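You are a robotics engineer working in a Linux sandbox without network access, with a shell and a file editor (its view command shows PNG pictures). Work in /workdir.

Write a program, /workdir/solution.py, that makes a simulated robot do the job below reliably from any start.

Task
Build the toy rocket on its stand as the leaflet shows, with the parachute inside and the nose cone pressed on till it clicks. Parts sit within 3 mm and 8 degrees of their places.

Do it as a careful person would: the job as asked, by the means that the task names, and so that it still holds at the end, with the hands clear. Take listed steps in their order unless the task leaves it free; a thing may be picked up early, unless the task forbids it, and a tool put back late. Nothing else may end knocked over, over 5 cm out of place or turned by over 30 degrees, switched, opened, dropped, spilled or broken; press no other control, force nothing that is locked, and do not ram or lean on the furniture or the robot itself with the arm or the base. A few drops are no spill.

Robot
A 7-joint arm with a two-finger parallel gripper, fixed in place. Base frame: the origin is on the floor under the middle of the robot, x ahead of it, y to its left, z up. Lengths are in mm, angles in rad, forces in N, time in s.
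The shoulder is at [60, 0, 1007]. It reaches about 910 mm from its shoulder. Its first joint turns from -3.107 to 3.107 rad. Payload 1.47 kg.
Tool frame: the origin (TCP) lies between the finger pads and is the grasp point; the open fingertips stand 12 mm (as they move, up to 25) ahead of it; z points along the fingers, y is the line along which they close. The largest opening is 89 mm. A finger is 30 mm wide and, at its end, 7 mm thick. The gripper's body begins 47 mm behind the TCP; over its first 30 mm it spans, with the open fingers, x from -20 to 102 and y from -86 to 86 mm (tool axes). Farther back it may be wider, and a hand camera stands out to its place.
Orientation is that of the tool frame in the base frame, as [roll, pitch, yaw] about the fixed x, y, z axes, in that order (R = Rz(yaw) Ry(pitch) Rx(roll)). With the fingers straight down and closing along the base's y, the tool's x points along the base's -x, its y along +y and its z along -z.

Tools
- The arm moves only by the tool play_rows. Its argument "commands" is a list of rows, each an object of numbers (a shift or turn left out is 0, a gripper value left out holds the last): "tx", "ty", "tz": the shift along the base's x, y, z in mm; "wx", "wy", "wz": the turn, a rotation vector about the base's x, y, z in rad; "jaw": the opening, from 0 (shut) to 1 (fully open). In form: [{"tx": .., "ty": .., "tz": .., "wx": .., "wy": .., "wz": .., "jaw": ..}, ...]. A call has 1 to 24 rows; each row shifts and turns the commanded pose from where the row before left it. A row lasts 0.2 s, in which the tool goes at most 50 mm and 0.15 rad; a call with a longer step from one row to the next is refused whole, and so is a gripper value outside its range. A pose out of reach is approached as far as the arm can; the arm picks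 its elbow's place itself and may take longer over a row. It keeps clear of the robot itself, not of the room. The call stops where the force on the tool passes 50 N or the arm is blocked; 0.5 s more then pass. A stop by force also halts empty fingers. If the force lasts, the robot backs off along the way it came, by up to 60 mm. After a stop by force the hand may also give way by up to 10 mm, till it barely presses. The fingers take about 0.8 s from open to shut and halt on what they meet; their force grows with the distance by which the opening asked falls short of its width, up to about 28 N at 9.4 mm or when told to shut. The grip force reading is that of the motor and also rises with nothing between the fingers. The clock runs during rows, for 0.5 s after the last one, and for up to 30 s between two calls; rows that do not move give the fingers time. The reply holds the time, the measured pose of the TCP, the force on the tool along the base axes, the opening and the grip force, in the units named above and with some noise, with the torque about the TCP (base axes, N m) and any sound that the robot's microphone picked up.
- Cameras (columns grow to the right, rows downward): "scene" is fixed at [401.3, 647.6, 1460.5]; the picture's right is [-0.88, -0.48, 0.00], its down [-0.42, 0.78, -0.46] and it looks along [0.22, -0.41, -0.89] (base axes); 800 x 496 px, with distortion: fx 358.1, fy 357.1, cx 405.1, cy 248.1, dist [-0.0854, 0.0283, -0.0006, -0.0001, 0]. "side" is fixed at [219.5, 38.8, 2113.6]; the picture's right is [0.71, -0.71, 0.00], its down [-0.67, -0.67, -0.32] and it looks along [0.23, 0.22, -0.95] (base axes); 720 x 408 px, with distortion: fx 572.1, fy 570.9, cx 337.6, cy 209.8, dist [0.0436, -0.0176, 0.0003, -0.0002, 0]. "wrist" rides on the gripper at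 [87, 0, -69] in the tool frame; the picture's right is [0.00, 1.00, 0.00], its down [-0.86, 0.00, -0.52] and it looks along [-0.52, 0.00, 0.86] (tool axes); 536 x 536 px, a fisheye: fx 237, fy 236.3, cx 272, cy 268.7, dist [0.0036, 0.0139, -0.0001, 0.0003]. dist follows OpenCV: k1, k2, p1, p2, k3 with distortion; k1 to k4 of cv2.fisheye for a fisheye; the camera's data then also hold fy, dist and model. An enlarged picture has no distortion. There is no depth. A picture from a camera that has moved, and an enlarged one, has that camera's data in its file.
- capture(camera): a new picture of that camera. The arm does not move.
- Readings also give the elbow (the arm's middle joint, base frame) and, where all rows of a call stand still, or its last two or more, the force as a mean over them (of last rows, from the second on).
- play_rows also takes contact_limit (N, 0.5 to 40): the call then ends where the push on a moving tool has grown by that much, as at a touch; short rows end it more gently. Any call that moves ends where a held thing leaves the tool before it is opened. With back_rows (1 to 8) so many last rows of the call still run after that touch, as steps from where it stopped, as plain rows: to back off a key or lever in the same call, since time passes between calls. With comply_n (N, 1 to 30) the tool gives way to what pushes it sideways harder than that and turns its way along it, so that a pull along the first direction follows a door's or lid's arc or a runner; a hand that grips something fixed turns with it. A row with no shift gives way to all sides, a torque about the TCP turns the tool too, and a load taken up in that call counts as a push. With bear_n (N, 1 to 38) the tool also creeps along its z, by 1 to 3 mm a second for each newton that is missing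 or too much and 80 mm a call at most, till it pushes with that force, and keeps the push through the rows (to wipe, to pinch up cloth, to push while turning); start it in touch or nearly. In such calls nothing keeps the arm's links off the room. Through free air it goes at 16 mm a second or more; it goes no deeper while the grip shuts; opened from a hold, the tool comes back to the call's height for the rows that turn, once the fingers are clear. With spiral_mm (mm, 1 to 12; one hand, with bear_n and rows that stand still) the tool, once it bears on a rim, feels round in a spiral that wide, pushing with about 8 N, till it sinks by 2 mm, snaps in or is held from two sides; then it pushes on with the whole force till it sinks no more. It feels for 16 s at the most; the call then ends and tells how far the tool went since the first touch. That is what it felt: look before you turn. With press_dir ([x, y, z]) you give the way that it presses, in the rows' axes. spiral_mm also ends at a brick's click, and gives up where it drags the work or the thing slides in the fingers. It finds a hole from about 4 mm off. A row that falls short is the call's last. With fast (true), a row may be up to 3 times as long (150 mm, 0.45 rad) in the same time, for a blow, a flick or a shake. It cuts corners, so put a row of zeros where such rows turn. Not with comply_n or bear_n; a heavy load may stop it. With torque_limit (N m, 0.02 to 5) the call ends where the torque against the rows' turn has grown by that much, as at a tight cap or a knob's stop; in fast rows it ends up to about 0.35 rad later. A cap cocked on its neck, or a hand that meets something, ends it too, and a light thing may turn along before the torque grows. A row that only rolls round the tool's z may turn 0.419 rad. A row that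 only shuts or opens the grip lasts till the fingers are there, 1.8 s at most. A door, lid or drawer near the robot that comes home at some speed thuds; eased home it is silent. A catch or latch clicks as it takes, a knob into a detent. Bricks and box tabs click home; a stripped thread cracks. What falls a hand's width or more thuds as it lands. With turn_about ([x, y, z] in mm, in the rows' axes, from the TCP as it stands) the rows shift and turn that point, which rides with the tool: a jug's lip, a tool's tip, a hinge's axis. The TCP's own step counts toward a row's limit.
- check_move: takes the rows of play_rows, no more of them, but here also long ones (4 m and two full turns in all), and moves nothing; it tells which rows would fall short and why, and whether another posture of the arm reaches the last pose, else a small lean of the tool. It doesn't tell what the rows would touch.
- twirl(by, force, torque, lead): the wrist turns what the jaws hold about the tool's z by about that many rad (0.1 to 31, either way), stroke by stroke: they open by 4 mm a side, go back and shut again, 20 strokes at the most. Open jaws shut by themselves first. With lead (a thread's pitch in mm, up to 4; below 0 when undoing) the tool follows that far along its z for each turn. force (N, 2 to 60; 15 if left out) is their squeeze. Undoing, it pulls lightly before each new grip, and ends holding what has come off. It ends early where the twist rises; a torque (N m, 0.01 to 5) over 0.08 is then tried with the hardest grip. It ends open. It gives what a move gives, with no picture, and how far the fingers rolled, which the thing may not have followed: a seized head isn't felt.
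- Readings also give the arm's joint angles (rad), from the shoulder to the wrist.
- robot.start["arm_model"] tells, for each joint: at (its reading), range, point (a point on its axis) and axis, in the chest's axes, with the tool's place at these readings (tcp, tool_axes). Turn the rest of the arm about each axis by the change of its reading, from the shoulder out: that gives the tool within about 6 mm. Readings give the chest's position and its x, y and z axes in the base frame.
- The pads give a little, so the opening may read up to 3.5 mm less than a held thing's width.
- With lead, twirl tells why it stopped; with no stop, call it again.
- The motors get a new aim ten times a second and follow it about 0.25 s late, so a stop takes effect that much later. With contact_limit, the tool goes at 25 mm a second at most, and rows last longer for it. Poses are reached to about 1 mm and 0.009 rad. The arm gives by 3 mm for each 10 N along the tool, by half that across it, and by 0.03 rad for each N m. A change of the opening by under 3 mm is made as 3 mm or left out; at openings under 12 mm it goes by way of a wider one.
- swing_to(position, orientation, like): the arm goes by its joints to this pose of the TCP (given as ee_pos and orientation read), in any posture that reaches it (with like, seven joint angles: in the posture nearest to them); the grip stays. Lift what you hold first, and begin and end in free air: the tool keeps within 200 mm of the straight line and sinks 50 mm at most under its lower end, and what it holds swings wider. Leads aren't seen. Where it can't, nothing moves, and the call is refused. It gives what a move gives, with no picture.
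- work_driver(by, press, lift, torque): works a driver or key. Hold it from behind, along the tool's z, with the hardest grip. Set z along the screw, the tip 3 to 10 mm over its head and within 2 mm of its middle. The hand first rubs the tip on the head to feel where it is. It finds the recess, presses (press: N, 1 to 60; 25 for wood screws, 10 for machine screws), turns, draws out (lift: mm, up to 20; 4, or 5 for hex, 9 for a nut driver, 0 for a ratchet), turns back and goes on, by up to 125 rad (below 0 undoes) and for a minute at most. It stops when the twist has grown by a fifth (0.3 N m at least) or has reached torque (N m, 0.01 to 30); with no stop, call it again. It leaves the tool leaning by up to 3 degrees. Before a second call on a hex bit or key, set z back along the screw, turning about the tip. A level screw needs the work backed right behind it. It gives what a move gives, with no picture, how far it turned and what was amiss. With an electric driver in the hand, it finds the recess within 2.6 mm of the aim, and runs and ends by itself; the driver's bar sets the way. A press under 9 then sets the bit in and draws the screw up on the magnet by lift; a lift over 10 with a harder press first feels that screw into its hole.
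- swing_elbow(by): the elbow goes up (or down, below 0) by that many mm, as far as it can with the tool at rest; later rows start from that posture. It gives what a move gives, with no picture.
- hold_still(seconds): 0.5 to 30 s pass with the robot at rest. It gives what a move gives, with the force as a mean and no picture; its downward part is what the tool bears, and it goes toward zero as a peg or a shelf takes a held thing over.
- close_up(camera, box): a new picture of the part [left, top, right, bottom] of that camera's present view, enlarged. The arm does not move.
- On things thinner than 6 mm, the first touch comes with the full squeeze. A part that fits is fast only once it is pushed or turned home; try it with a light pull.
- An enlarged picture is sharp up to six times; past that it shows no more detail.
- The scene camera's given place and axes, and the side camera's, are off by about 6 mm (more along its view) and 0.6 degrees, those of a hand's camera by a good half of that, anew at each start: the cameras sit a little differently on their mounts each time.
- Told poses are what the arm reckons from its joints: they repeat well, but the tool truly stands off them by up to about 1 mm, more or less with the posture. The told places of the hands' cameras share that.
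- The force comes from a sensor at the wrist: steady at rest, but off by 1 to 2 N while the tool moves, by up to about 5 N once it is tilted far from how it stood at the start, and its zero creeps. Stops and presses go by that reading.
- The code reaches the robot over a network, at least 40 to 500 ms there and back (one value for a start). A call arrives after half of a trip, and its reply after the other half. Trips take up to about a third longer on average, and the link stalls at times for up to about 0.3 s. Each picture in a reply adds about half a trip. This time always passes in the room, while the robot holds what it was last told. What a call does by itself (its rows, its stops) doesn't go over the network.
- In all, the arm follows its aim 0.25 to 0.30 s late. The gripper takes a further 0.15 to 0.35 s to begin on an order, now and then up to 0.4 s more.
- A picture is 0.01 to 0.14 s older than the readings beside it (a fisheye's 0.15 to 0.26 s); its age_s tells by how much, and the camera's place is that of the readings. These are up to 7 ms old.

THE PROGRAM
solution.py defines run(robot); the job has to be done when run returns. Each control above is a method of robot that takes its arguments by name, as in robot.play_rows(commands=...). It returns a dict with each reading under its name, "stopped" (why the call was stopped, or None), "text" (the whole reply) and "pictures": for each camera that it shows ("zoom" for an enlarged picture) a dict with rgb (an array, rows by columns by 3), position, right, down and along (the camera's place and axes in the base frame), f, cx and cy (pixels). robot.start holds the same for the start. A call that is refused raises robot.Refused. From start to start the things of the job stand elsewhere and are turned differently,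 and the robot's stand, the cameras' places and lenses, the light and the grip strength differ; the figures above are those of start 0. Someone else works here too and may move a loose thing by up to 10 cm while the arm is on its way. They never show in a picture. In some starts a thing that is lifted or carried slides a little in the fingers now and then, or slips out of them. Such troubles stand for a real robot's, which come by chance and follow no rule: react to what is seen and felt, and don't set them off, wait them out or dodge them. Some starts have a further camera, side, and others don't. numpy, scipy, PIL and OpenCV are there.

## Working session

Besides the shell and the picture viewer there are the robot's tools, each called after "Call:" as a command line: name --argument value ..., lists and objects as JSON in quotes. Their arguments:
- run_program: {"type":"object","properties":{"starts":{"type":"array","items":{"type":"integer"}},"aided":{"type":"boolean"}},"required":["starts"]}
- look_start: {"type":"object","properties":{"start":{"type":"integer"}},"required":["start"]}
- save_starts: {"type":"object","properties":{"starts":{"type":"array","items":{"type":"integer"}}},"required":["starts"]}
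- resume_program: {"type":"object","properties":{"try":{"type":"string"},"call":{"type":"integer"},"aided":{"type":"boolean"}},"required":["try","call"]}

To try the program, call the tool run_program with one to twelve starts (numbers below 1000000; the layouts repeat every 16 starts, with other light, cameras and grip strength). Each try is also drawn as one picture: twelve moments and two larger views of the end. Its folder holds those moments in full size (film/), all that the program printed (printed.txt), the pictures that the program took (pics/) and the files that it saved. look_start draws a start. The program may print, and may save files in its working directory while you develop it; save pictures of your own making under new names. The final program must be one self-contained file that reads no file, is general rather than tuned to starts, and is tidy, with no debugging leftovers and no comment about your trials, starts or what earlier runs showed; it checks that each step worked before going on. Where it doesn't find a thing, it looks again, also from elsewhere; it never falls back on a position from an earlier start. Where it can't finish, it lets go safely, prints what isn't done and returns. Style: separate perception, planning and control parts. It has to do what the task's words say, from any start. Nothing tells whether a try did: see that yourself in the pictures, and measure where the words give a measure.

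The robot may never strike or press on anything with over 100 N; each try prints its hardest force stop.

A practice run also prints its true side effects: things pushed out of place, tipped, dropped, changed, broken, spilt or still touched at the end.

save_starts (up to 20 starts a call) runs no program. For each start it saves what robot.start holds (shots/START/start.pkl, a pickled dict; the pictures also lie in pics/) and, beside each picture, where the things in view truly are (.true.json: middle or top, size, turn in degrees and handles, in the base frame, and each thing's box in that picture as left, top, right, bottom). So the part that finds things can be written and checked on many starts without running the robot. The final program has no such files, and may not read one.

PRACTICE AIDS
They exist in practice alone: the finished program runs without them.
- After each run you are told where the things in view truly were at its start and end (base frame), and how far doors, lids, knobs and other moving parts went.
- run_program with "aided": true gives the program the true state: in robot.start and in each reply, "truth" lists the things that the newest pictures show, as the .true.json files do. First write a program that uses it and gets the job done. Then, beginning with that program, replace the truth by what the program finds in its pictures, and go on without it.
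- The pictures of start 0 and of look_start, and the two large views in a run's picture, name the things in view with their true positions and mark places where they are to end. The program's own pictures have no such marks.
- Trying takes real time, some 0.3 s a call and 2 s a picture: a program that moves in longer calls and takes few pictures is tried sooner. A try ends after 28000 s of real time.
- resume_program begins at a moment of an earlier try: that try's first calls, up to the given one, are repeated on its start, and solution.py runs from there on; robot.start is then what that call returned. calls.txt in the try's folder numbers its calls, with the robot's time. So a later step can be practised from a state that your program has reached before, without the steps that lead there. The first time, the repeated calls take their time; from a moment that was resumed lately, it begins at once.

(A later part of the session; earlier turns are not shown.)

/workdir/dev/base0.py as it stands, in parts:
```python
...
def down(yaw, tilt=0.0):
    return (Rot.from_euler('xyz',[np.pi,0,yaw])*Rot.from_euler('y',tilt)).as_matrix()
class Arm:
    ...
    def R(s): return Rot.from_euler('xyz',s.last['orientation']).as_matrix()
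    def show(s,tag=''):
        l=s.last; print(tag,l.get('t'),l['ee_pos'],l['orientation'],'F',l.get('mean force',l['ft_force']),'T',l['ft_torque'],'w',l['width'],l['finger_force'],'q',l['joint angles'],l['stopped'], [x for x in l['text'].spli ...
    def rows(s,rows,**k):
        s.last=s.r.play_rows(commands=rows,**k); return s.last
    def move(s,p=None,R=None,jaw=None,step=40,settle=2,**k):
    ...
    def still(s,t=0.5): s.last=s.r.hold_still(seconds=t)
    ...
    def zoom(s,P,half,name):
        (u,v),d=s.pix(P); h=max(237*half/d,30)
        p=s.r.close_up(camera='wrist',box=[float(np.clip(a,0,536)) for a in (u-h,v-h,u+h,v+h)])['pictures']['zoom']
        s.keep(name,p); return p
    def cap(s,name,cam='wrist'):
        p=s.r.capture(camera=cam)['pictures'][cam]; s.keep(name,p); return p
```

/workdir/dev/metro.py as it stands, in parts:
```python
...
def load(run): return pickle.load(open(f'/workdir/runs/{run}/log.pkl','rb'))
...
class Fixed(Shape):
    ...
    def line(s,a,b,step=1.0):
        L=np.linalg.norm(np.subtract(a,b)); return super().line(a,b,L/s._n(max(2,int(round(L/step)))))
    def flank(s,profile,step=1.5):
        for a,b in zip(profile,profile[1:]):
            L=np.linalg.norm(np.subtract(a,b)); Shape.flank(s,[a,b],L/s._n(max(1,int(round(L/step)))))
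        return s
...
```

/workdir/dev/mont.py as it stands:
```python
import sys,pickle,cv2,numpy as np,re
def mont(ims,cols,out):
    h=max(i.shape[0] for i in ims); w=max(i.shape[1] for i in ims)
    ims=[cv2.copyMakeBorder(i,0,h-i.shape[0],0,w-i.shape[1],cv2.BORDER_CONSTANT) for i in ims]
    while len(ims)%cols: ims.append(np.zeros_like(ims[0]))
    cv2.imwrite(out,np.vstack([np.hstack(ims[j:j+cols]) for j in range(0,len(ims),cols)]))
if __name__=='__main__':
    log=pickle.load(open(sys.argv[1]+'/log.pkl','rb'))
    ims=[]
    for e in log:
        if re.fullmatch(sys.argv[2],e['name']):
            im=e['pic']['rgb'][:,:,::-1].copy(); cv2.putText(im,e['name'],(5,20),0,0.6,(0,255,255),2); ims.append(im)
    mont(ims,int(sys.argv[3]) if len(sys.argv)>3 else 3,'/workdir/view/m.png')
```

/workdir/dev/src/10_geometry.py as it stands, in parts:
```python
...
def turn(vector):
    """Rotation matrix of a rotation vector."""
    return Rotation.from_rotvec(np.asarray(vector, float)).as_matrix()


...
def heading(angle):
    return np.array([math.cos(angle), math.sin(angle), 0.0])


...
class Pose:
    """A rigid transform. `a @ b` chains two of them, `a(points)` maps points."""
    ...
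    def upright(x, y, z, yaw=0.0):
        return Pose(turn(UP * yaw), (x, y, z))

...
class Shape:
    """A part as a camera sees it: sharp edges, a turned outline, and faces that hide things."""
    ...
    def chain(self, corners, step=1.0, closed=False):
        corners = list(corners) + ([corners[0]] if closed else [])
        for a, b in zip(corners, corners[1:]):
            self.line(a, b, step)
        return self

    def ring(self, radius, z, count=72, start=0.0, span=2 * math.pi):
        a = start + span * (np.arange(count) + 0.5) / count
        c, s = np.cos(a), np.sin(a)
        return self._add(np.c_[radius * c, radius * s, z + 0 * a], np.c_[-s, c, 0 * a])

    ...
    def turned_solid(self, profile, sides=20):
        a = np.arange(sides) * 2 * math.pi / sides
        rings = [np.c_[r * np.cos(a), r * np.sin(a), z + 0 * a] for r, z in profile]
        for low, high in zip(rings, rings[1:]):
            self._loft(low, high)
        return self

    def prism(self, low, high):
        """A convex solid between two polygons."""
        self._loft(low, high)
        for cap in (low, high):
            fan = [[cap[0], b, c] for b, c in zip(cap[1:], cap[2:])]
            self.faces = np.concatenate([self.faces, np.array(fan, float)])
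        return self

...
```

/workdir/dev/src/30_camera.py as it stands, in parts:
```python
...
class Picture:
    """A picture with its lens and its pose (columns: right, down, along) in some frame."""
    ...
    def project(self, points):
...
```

View /workdir/view/m.png

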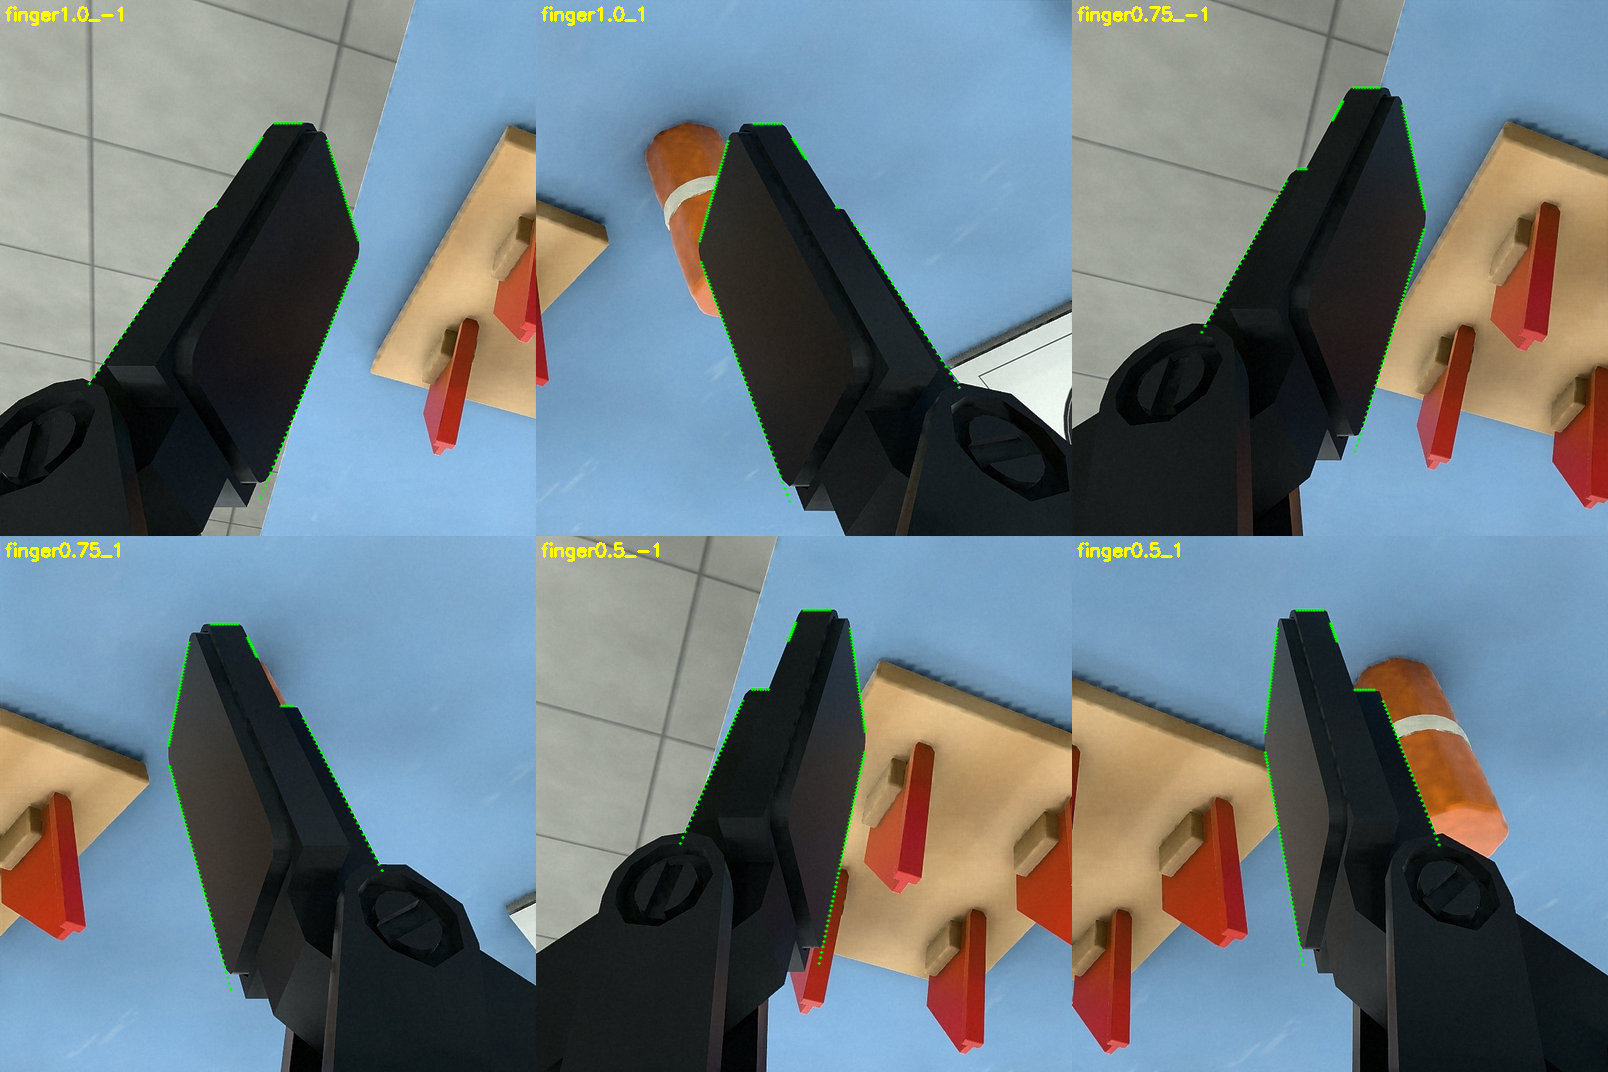

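```bash
cd /workdir; cat dev/base0.py > solution.py; cat >> solution.py <<'EOF'
def run(robot):
    a=Arm(robot)
    a.move([400,350,930],down(2.0),settle=4)
    def pr(tag): print(tag,a.p,a.last['orientation'],a.last['joint angles'])
    pr('s')
    for d in (0.2,0.2,0.2,0.2,0.2,0.2,-0.2,-0.2,-0.2,-0.2,-0.2,-0.2,0.5,0.5,-0.5,-0.5,1,-1):
        a.rows([{'tx':d},{'tx':0},{'tx':0}]); pr(d)
    for d in (-2,-2,-2,-5,-5,5,5,-0.3,-0.3,-0.3):
        a.rows([{'tz':d},{'tx':0},{'tx':0}]); pr(('z',d))
    for d in (0.003,0.003,0.003,-0.003,-0.006):
        a.rows([{'wy':d},{'tx':0},{'tx':0}]); pr(('wy',d))
    # drag the stand
    c=np.array([438,677,0.]); az=np.arctan2(677,378); R=down(az,0.5)
    print(R[:,2])
    a.move([380,570,900],R,jaw=0.5); a.move(c+[0,0,850]-R[:,2]*10,R); a.show()
    a.zoom([438,677,770],70,'stand')
    a.move(c+[0,0,790]-R[:,2]*8,R,step=15); a.show()
    a.rows([{'jaw':0.0}]); a.still(); a.show('grip')
    a.move(a.p+[0,0,10],R,step=5); a.still(); a.show('lift')
    a.move(a.p+[-190,-30,0],R,step=15); a.still(); a.show('carried')
    a.cap('w')
    a.rows([{'tz':-2}]*8,contact_limit=3); a.show('down')
    a.rows([{'jaw':0.5}]); a.move(a.p+[0,0,100],R); a.cap('s','scene')
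EOF
```

```text
(no output)
```

Call:
run_program --starts '[0]' --aided true

```text
start 0: the program ran to its end; ended at 71 s after 49 calls; force stops 0; side effects: none; picture: runs/007_start0/film.png
truly, at the start (base frame, mm): rocket stand middle [438.0, 677.0, 768.0], turned 8.0 degrees; tail section middle [432.0, 241.0, 776.0], turned -119.0 degrees; rocket fin middle [606.0, 178.0, 778.0], turned -47.0 degrees; rocket fin middle [653.0, 221.0, 778.0], turned -47.0 degrees; rocket fin middle [663.0, 116.0, 778.0], turned -47.0 degrees; rocket fin middle [710.0, 159.0, 778.0], turned -47.0 degrees; body tube middle [422.0, 502.0, 787.0], turned 139.0 degrees; rolled parachute middle [336.0, 565.0, 771.0], turned 167.0 degrees; nose cone middle [309.0, 334.0, 759.0], turned -97.0 degrees
truly, at the end (base frame, mm): rocket stand middle [249.0, 647.0, 768.0], turned 8.0 degrees; tail section middle [432.0, 241.0, 776.0], turned -119.0 degrees; rocket fin middle [606.0, 178.0, 778.0], turned -47.0 degrees; rocket fin middle [653.0, 221.0, 778.0], turned -47.0 degrees; rocket fin middle [663.0, 116.0, 778.0], turned -47.0 degrees; rocket fin middle [710.0, 159.0, 778.0], turned -47.0 degrees; body tube middle [422.0, 502.0, 787.0], turned 139.0 degrees; rolled parachute middle [336.0, 565.0, 771.0], turned 167.0 degrees; nose cone middle [309.0, 334.0, 759.0], turned -97.0 degrees
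9 349.9 913.6] [-3.14, -0.004, 2.003] [1.002, 0.119, -0.209, 2.059, 0.035, 0.965, -1.23]
('z', 5) [400.  350.2 918.3] [-3.14, -0.004, 2.003] [1.002, 0.113, -0.209, 2.054, 0.033, 0.977, -1.229]
('z', 5) [399.5 349.7 923.7] [-3.14, -0.004, 2.003] [1.0, 0.105, -0.208, 2.047, 0.03, 0.991, -1.227]
('z', -0.3) [399.5 349.7 923.6] [-3.14, -0.004, 2.003] [1.0, 0.105, -0.208, 2.047, 0.03, 0.991, -1.227]
('z', -0.3) [399.5 349.7 923.6] [-3.14, -0.004, 2.003] [1.0, 0.105, -0.208, 2.047, 0.03, 0.991, -1.227]
('z', -0.3) [399.6 349.9 922.5] [-3.14, -0.004, 2.003] [1.0, 0.106, -0.208, 2.049, 0.03, 0.99, -1.227]
('wy', 0.003) [399.6 349.9 922.5] [-3.14, -0.004, 2.003] [1.0, 0.106, -0.208, 2.049, 0.03, 0.99, -1.227]
('wy', 0.003) [399.6 349.9 922.5] [-3.14, -0.004, 2.003] [1.0, 0.106, -0.208, 2.049, 0.03, 0.99, -1.227]
('wy', 0.003) [399.8 350.2 922.6] [-3.131, -0.004, 2.003] [0.998, 0.113, -0.208, 2.037, 0.035, 1.002, -1.23]
('wy', -0.003) [399.8 350.2 922.6] [-3.131, -0.004, 2.003] [0.998, 0.113, -0.208, 2.039, 0.035, 1.002, -1.23]
('wy', -0.006) [399.7 350.1 922.6] [-3.14, -0.003, 2.004] [1.0, 0.106, -0.208, 2.047, 0.03, 0.99, -1.227]
[ 0.23372156  0.41859656 -0.87758256]
 50.7 [435.5, 672.5, 858.6] [3.141, -0.496, 1.059] F [-0.37, -0.47, 0.45] T [0.12, -0.03, 0.02] w 44.4 0.0 q [1.199, 0.869, -0.197, 1.278, 0.257, 0.518, -0.141] None []
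 53.1 [436.1, 673.8, 796.4] [3.136, -0.503, 1.063] F [-0.65, -0.67, 0.54] T [0.09, -0.07, -0.01] w 44.4 0.0 q [1.203, 0.977, -0.19, 1.276, 0.302, 0.407, -0.175] None []
grip 56.2 [436.1, 673.8, 796.6] [3.136, -0.503, 1.063] F [-0.5, -0.89, 0.45] T [0.1, -0.01, -0.03] w 11.3 27.7 q [1.201, 0.977, -0.19, 1.276, 0.302, 0.407, -0.175] None []
lift 59.7 [436.2, 673.3, 806.2] [-3.133, -0.496, 1.056] F [-0.61, -0.84, -10.63] T [0.06, -0.03, 0.0] w 11.3 27.8 q [1.194, 0.958, -0.183, 1.274, 0.302, 0.435, -0.178] None []
carried 64.5 [246.4, 644.4, 807.0] [3.136, -0.504, 1.07] F [-0.59, -1.07, -10.42] T [0.06, -0.03, 0.0] w 11.3 27.6 q [1.658, 0.679, -0.365, 1.834, 0.284, 0.188, 0.089] None []
down 67.0 [246.2, 644.2, 796.5] [3.138, -0.504, 1.07] F [0.2, -1.0, -8.9] T [0.05, 0.0, -0.01] w 11.3 28.0 q [1.648, 0.7, -0.351, 1.834, 0.288, 0.166, 0.089] stopped in row 8: the force on the tool changed by as much as was asked; the commanded pose now lies on the row's line, as far along as the tool got ["stopped in row 8: the force on the tool changed by as much as was asked; the commanded pose now lies on the row's line, as far along as the tool got"]
```

```bash
cd /workdir; head -36 runs/007*/printed.txt
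```

```text
s [400.  350.3 929.2] [-3.14, -0.004, 2.003] [1.007, 0.101, -0.215, 2.037, 0.03, 1.007, -1.225]
0.2 [400.  350.3 929.2] [-3.14, -0.004, 2.003] [1.007, 0.101, -0.215, 2.037, 0.03, 1.007, -1.225]
0.2 [400.  350.3 929.2] [-3.14, -0.004, 2.003] [1.007, 0.101, -0.215, 2.037, 0.03, 1.007, -1.225]
0.2 [400.  350.3 929.2] [-3.14, -0.004, 2.003] [1.007, 0.101, -0.215, 2.037, 0.03, 1.007, -1.225]
0.2 [400.7 350.8 929.2] [-3.14, -0.004, 2.003] [1.007, 0.105, -0.215, 2.032, 0.03, 1.009, -1.227]
0.2 [400.7 350.7 929.2] [-3.14, -0.004, 2.003] [1.007, 0.103, -0.215, 2.032, 0.03, 1.009, -1.227]
0.2 [401.3 349.7 930.1] [-3.14, -0.004, 2.003] [1.005, 0.101, -0.216, 2.032, 0.03, 1.011, -1.229]
-0.2 [401.3 349.8 930.1] [-3.14, -0.004, 2.003] [1.005, 0.101, -0.216, 2.032, 0.03, 1.011, -1.229]
-0.2 [401.3 349.8 930.1] [-3.14, -0.004, 2.003] [1.005, 0.101, -0.216, 2.032, 0.03, 1.011, -1.229]
-0.2 [401.3 349.8 930.1] [-3.14, -0.004, 2.003] [1.005, 0.101, -0.216, 2.032, 0.03, 1.011, -1.229]
-0.2 [399.8 350.3 930.2] [-3.14, -0.004, 2.003] [1.007, 0.099, -0.215, 2.035, 0.03, 1.011, -1.225]
-0.2 [399.8 350.3 930.2] [-3.14, -0.004, 2.003] [1.007, 0.099, -0.215, 2.035, 0.03, 1.011, -1.225]
-0.2 [399.8 350.3 930.2] [-3.14, -0.004, 2.003] [1.007, 0.099, -0.215, 2.035, 0.03, 1.011, -1.225]
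0.5 [399.8 350.2 930.2] [-3.14, -0.004, 2.003] [1.007, 0.099, -0.215, 2.035, 0.03, 1.011, -1.225]
0.5 [401.2 349.8 930.1] [-3.14, -0.004, 2.003] [1.005, 0.101, -0.215, 2.032, 0.03, 1.011, -1.229]
-0.5 [399.5 350.1 930.1] [-3.14, -0.004, 2.003] [1.007, 0.099, -0.215, 2.035, 0.03, 1.011, -1.225]
-0.5 [399.6 350.1 930.1] [-3.14, -0.004, 2.003] [1.007, 0.099, -0.215, 2.035, 0.03, 1.011, -1.225]
1 [400.6 350.5 930.1] [-3.14, -0.004, 2.003] [1.005, 0.103, -0.215, 2.032, 0.03, 1.011, -1.227]
-1 [399.6 350.1 930.1] [-3.14, -0.004, 2.003] [1.007, 0.099, -0.213, 2.035, 0.03, 1.011, -1.225]
('z', -2) [400.1 350.  927.9] [-3.14, -0.004, 2.003] [1.005, 0.101, -0.213, 2.039, 0.03, 1.004, -1.225]
('z', -2) [399.9 350.1 926.2] [-3.14, -0.004, 2.003] [1.005, 0.105, -0.213, 2.042, 0.03, 0.998, -1.227]
('z', -2) [399.9 350.3 923.9] [-3.14, -0.004, 2.003] [1.005, 0.106, -0.213, 2.044, 0.031, 0.993, -1.227]
('z', -5) [399.7 349.9 918.7] [-3.14, -0.004, 2.003] [1.004, 0.113, -0.211, 2.053, 0.033, 0.979, -1.229]
('z', -5) [399.9 349.9 913.6] [-3.14, -0.004, 2.003] [1.002, 0.119, -0.209, 2.059, 0.035, 0.965, -1.23]
('z', 5) [400.  350.2 918.3] [-3.14, -0.004, 2.003] [1.002, 0.113, -0.209, 2.054, 0.033, 0.977, -1.229]
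('z', 5) [399.5 349.7 923.7] [-3.14, -0.004, 2.003] [1.0, 0.105, -0.208, 2.047, 0.03, 0.991, -1.227]
('z', -0.3) [399.5 349.7 923.6] [-3.14, -0.004, 2.003] [1.0, 0.105, -0.208, 2.047, 0.03, 0.991, -1.227]
('z', -0.3) [399.5 349.7 923.6] [-3.14, -0.004, 2.003] [1.0, 0.105, -0.208, 2.047, 0.03, 0.991, -1.227]
('z', -0.3) [399.6 349.9 922.5] [-3.14, -0.004, 2.003] [1.0, 0.106, -0.208, 2.049, 0.03, 0.99, -1.227]
('wy', 0.003) [399.6 349.9 922.5] [-3.14, -0.004, 2.003] [1.0, 0.106, -0.208, 2.049, 0.03, 0.99, -1.227]
('wy', 0.003) [399.6 349.9 922.5] [-3.14, -0.004, 2.003] [1.0, 0.106, -0.208, 2.049, 0.03, 0.99, -1.227]
('wy', 0.003) [399.8 350.2 922.6] [-3.131, -0.004, 2.003] [0.998, 0.113, -0.208, 2.037, 0.035, 1.002, -1.23]
('wy', -0.003) [399.8 350.2 922.6] [-3.131, -0.004, 2.003] [0.998, 0.113, -0.208, 2.039, 0.035, 1.002, -1.23]
('wy', -0.006) [399.7 350.1 922.6] [-3.14, -0.003, 2.004] [1.0, 0.106, -0.208, 2.047, 0.03, 0.99, -1.227]
[ 0.23372156  0.41859656 -0.87758256]
 50.7 [435.5, 672.5, 858.6] [3.141, -0.496, 1.059] F [-0.37, -0.47, 0.45] T [0.12, -0.03, 0.02] w 44.4 0.0 q [1.199, 0.869, -0.197, 1.278, 0.257, 0.518, -0.141] None []
```

```bash
cd /workdir/dev; cat > src/20_parts.py <<'EOF'
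# ======================================================================================
# The kit and the hand, measured in mm
# ======================================================================================

TABLE = 740.0                       # height of the table's top
QUARTER = math.pi / 2


class Solid:
    """A box, or the cylinder along z that just fits into it, for collision tests."""

    def __init__(self, x, y, z, turned=False, pose=None):
        self.spans = np.array([x, y, z], float)
        self.turned = turned
        self.pose = pose or Pose()

    @staticmethod
    def cylinder(radius, low, high):
        return Solid((-radius, radius), (-radius, radius), (low, high), turned=True)

    def at(self, pose):
        return Solid(*self.spans, self.turned, pose @ self.pose)

    def distance(self, points):
        half = (self.spans[:, 1] - self.spans[:, 0]) / 2
        q = np.abs((points - self.pose.p) @ self.pose.R - self.spans.mean(1))
        if self.turned:
            q, half = np.stack([np.hypot(q[..., 0], q[..., 1]), q[..., 2]], -1), half[1:]
        q = q - half
        return np.linalg.norm(np.maximum(q, 0), axis=-1) + np.minimum(q.max(-1), 0)

    def skin(self, step):
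        """Points on the surface, about `step` apart."""
        ticks = [np.linspace(a, b, max(2, math.ceil((b - a) / step) + 1)) for a, b in self.spans]
        if self.turned:
            radius = self.spans[0, 1]
            around = np.linspace(0, 2 * math.pi, max(8, math.ceil(2 * math.pi * radius / step)), endpoint=False)
            points = [radius * heading(a) + UP * z for a in around for z in ticks[2]]
            return self.pose(points + [UP * z for z in self.spans[2]])
        grid = np.stack(np.meshgrid(*ticks), -1).reshape(-1, 3)
        return self.pose(grid[((grid == self.spans[:, 0]) | (grid == self.spans[:, 1])).any(1)])


class Part:
    """A kind of thing: its looks, its bulk, and how it is gripped."""

    def __init__(self, name, shape, solids, colour=None, period=0.0):
        self.name, self.shape, self.solids, self.colour = name, shape, solids, colour
        self.period = period        # the turn about its z that leaves it as it was; 0 if round
        self.skin = np.vstack([solid.skin(9.0) for solid in solids])
        self.centre = (self.skin.min(0) + self.skin.max(0)) / 2
        self.height = self.skin[:, 2].max()


def make_stand():
    def square(half, z):
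        return [(half, half, z), (-half, half, z), (-half, -half, z), (half, -half, z)]
    foot, neck, tip = square(4, 26), square(4, 51.7), square(2.33, 56)
    shape = Shape().ring(60, 12, 100).ring(58, 14, 100).ring(60, 3.7, 60).ring(17, 25.2, 50).ring(16.4, 26, 50)
    for corners in (foot, neck, tip):
        shape.chain(corners, 0.7, closed=True)
    for corners in zip(foot, neck, tip):
        shape.chain(corners)
    shape.prism(foot, neck).prism(neck, tip)
    shape.turned_solid([(0, 0), (60, 0), (60, 12), (58, 14), (17, 14), (17, 25.2), (16.4, 26), (0, 26)])
    solids = [Solid.cylinder(60, 0, 14), Solid.cylinder(17, 14, 26), Solid.cylinder(5, 26, 56)]
    return Part('stand', shape, solids, 'dark', QUARTER)


def make_tail():
    shape, rim, gap = Shape(), 20.93, math.asin(1.75 / 21)
    mouth = [(rim, -1.75), (16.92, -1.75), (16.92, -4.25), (12.05, -4.25),
             (12.05, 4.25), (16.92, 4.25), (16.92, 1.75), (rim, 1.75)]
    for k in range(4):
        slot = Pose.upright(0, 0, 0, k * QUARTER)
        shape.chain(slot([(x, y, 56) for x, y in mouth]), 0.8)
        shape.chain(slot([(rim, -1.75, 56), (rim, -1.75, 4), (rim, 1.75, 4), (rim, 1.75, 56)]), 2.0)
        shape.ring(21, 56, 18, k * QUARTER + gap, QUARTER - 2 * gap)
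    shape.ring(21, 0.5, 60).ring(11.5, 71, 36).ring(10, 73, 48)
    shape.flank([(21, 0), (21, 56)], 2.0).flank([(11.5, 56), (11.5, 71)])
    shape.turned_solid([(0, 0), (20.9, 0), (20.9, 56), (11.4, 56), (11.4, 71), (9.9, 73), (0, 73)], 24)
    return Part('tail section', shape, [Solid.cylinder(21, 0, 56), Solid.cylinder(11.5, 56, 73)], 'dark', QUARTER)


def make_fin():
    """The origin is under the free face of the bar that runs in the slot; x points to the fin's tip."""
    bar, half, plate, top = 4.12, 3.82, 1.46, 51.2
    outline = [(bar, top), (10.45, top), (47.5, 19.65), (47.5, 0), (bar, 0)]
    shape = Shape()
    for s in (-1, 1):
        shape.chain([(x, s * plate, z) for x, z in outline])
        shape.chain([(bar, s * plate, top), (bar, s * half, top), (0, s * half, top), (0, s * half, 2.6),
                     (1.2, s * 2.8, 0)])
        shape.line((bar, s * half, top), (bar, s * half, 2.6))
    for x, y, z in ((0, half, top), (1.2, 2.8, 0), (47.5, plate, 19.65), (47.5, plate, 0), (bar, half, top)):
        shape.line((x, -y, z), (x, y, z), 0.4)
    shape.prism(*[[(x, y, z) for x, z in outline] for y in (0.03 - plate, plate - 0.03)])
    shape.box((0.03, bar - 0.03), (0.03 - half, half - 0.03), (2.6, top))
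    solids = [Solid((0, 11), (-4, 4), (0, top)), Solid((11, 30), (-2, 2), (0, 44)), Solid((30, 47.5), (-2, 2), (0, 29))]
    return Part('fin', shape, solids, 'red', 2 * math.pi)


def make_tube():
    shape = Shape().ring(21, 0.5, 60).ring(21, 18.3, 60).ring(21, 83.5, 60).ring(21, 94.6, 80)
    shape.ring(17.8, 94.4, 80).ring(17.8, 83.4, 50).flank([(21, 0.5), (21, 94.6)], 2.0)
    shape.turned_solid([(0, 0), (20.9, 0), (20.9, 94.6), (17.9, 94.4), (17.9, 18), (0, 18)], 24)
    return Part('body tube', shape, [Solid.cylinder(21, 0, 95)], 'white')


def make_parachute():
    shape = Shape().ring(15.3, 2, 40).ring(14.8, 61.8, 60).ring(16, 28.5, 40).ring(15.7, 33.5, 40)
    shape.flank([(15.55, 2), (15.55, 60)], 2.0)
    shape.turned_solid([(0, 2), (15.2, 2), (15.2, 60), (14.5, 61.8), (0, 61.8)])
    return Part('parachute', shape, [Solid.cylinder(16, 0, 62)], 'orange')


def make_nose():
    plug = [(16, 0), (17.5, 1.9), (17.5, 12)]
    ogive = [(21, 12), (21, 28), (19.6, 41), (16.2, 53.3), (10.4, 65.3), (2.7, 74)]
    shape = Shape().ring(16, 0, 60).ring(21, 12, 72).ring(2.7, 74, 12).flank(plug, 1.0).flank(ogive, 1.0)
    shape.turned_solid([(0, 0)] + [(r - 0.1, z) for r, z in plug + ogive] + [(0, 74)])
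    solids = [Solid.cylinder(17.5, 0, 12), Solid.cylinder(21, 12, 42), Solid.cylinder(17, 42, 60),
              Solid.cylinder(9, 60, 74)]
    return Part('nose cone', shape, solids, 'red')


FIN_PLACES = [Pose(None, (x - 21.75, y, 12)) for x in (-42, 42) for y in (-32, 32)]


def make_holder():
    shape = Shape().chain([(-85, -60, 12), (85, -60, 12), (85, 60, 12), (-85, 60, 12)], 3.0, closed=True)
    solids = [Solid((-85, 85), (-60, 60), (0, 12))]
    for place in FIN_PLACES:
        x, y, _ = place.p
        solids.append(Solid((x + 12, x + 40), (y - 9, y + 9), (12, 24)))
        for side in (-1, 1):
            shape.box((x + 12, x + 40), (y + side * 1.8, y + side * 9), (12, 24))
    return Part('fin holder', shape, solids, 'wood', math.pi)


LEAFLET_LEAN = Pose(turn([0, 0.44, 0]))


def make_leaflet():
    """The origin is the middle of the board's foot; x points from the reader to the back."""
    corners = LEAFLET_LEAN([(0, -210, 0), (0, 210, 0), (0, 210, 292), (0, -210, 292)])
    solids = [Solid((0, 12), (-210, 210), (0, 293), pose=LEAFLET_LEAN), Solid((60, 195), (-210, 210), (0, 150))]
    return Part('leaflet', Shape().chain(corners, 6.0, closed=True), solids, 'white', 2 * math.pi)


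STAND, TAIL, FIN, TUBE = make_stand(), make_tail(), make_fin(), make_tube()
PARACHUTE, NOSE, HOLDER, LEAFLET = make_parachute(), make_nose(), make_holder(), make_leaflet()

FULL_OPENING = 88.8
CAMERA_MOUNT = Pose(Rotation.from_euler('zy', [QUARTER, -0.5438]).as_matrix(), (86.7, 0, -70))


def finger_setback(width):
    """The fingers swing on links, so their tips draw back as they open."""
    return 55 - math.sqrt(55 ** 2 - (width / 2 - 9.16) ** 2)


def fingertip(width):
    return 23.2 - finger_setback(width)


def hand_shape(width):
    """The fingers' outline and the faces of the hand that block the camera's view (tool frame)."""
    shape, back = Shape(), finger_setback(width)
    for side in (-1, 1):
        finger = Pose(np.diag([1, side, 1]), (0, side * width / 2, -back))
        for a, b in (((16.25, 2.2, 21.16), (16.25, 6.6, 21.16)), ((16.25, 6.88, 18), (16.25, 6.88, 7)),
                     ((8.26, 13.83, 10), (8.26, 13.83, -12)), ((8.26, 9, 12.15), (8.26, 13.3, 12.15)),
                     ((12, -0.06, 22.35), (-12, -0.06, 22.35)), ((-14.2, -0.06, 20), (-14.2, -0.06, -10))):
            shape.line(finger(a), finger(b), 0.6)
        for x, y, z in (((-14.1, 14.1), (0.05, 1.6), (-13, 22.2)), ((-16.1, 16.1), (1.6, 6.8), (-15, 21.1)),
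                        ((-8.2, 8.2), (6.8, 13.7), (-15, 12)), ((-16, 16), (1.6, 26), (-50, -15))):
            shape.box(x, side * (width / 2 + np.array(y)), np.array(z) - back)
    return shape.box((-20, 22), (-52, 52), (-90, -46))


def hand_skin(width):
    """Points on the fingers, and points on the rest of the hand and on the wrist (tool frame)."""
    tip, half = fingertip(width), width / 2
    fingers, rest = [], []
    for side in (-1, 1):
        def span(a, b):
            return sorted((side * a, side * b))
        fingers.append(Solid((-16.3, 16.3), span(half, half + 7), (tip - 38, tip)).skin(7))
        fingers.append(Solid((-9, 9), span(half + 7, half + 14), (tip - 38, tip - 10)).skin(10))
        rest.append(Solid((-17, 17), span(half + 2, half + 22), (tip - 54, tip - 38)).skin(12))
        rest.append(Solid((-17, 17), span(min(half + 2, 20), half + 38), (-80, tip - 54)).skin(16))
    body = [Solid((-20, 22), (-52, 52), (-80, -47)), Solid((-38, 38), (-52, 52), (-150, -80)),
            Solid((-17, 17), (-17, 17), (-34, 2), pose=CAMERA_MOUNT), Solid((38, 90), (-8, 8), (-135, -95)),
            Solid((-72, -38), (-24, 24), (-150, -85)), Solid.cylinder(48, -290, -150)]
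    return np.vstack(fingers), np.vstack(rest + [solid.skin(18) for solid in body])


EOF
cat > chk_hand.py <<'EOF'
import pickle,json
for f in ('00_head','10_geometry','20_parts','30_camera'): exec(open(f'/workdir/dev/src/{f}.py').read())
from mont import mont
print(CAMERA_MOUNT.R.T)
ims=[]
for i in (10,12,3,4,11,9):
    s=pickle.load(open(f'/workdir/shots/{i}/start.pkl','rb'))
    p=Picture(s['pictures']['scene']); T=Pose(Rotation.from_euler('xyz',s['orientation']).as_matrix(),s['ee_pos'])
    f,r=hand_skin(88.8); px=p.project(T(np.vstack([f,r]))); print(len(f),len(r))
    c=p.project(T([20,0,-80])); k=2.2
    im=cv2.warpAffine(p.rgb[:,:,::-1],np.array([[k,0,260-k*c[0]],[0,k,260-k*c[1]]]),(520,520),flags=cv2.INTER_CUBIC)
    for q in (px-c)*k+260: cv2.circle(im,tuple(q.astype(int)),1,(0,0,255),-1)
    ims.append(im)
mont(ims,3,'/workdir/view/m.png')
EOF
python3 chk_hand.py
```

```text
[[ 1.66533454e-16  1.00000000e+00  1.11022302e-16]
 [-8.55748777e-01  1.66533454e-16 -5.17391565e-01]
 [-5.17391565e-01  0.00000000e+00  8.55748777e-01]]
216 695
216 695
216 695
216 695
216 695
216 695
```

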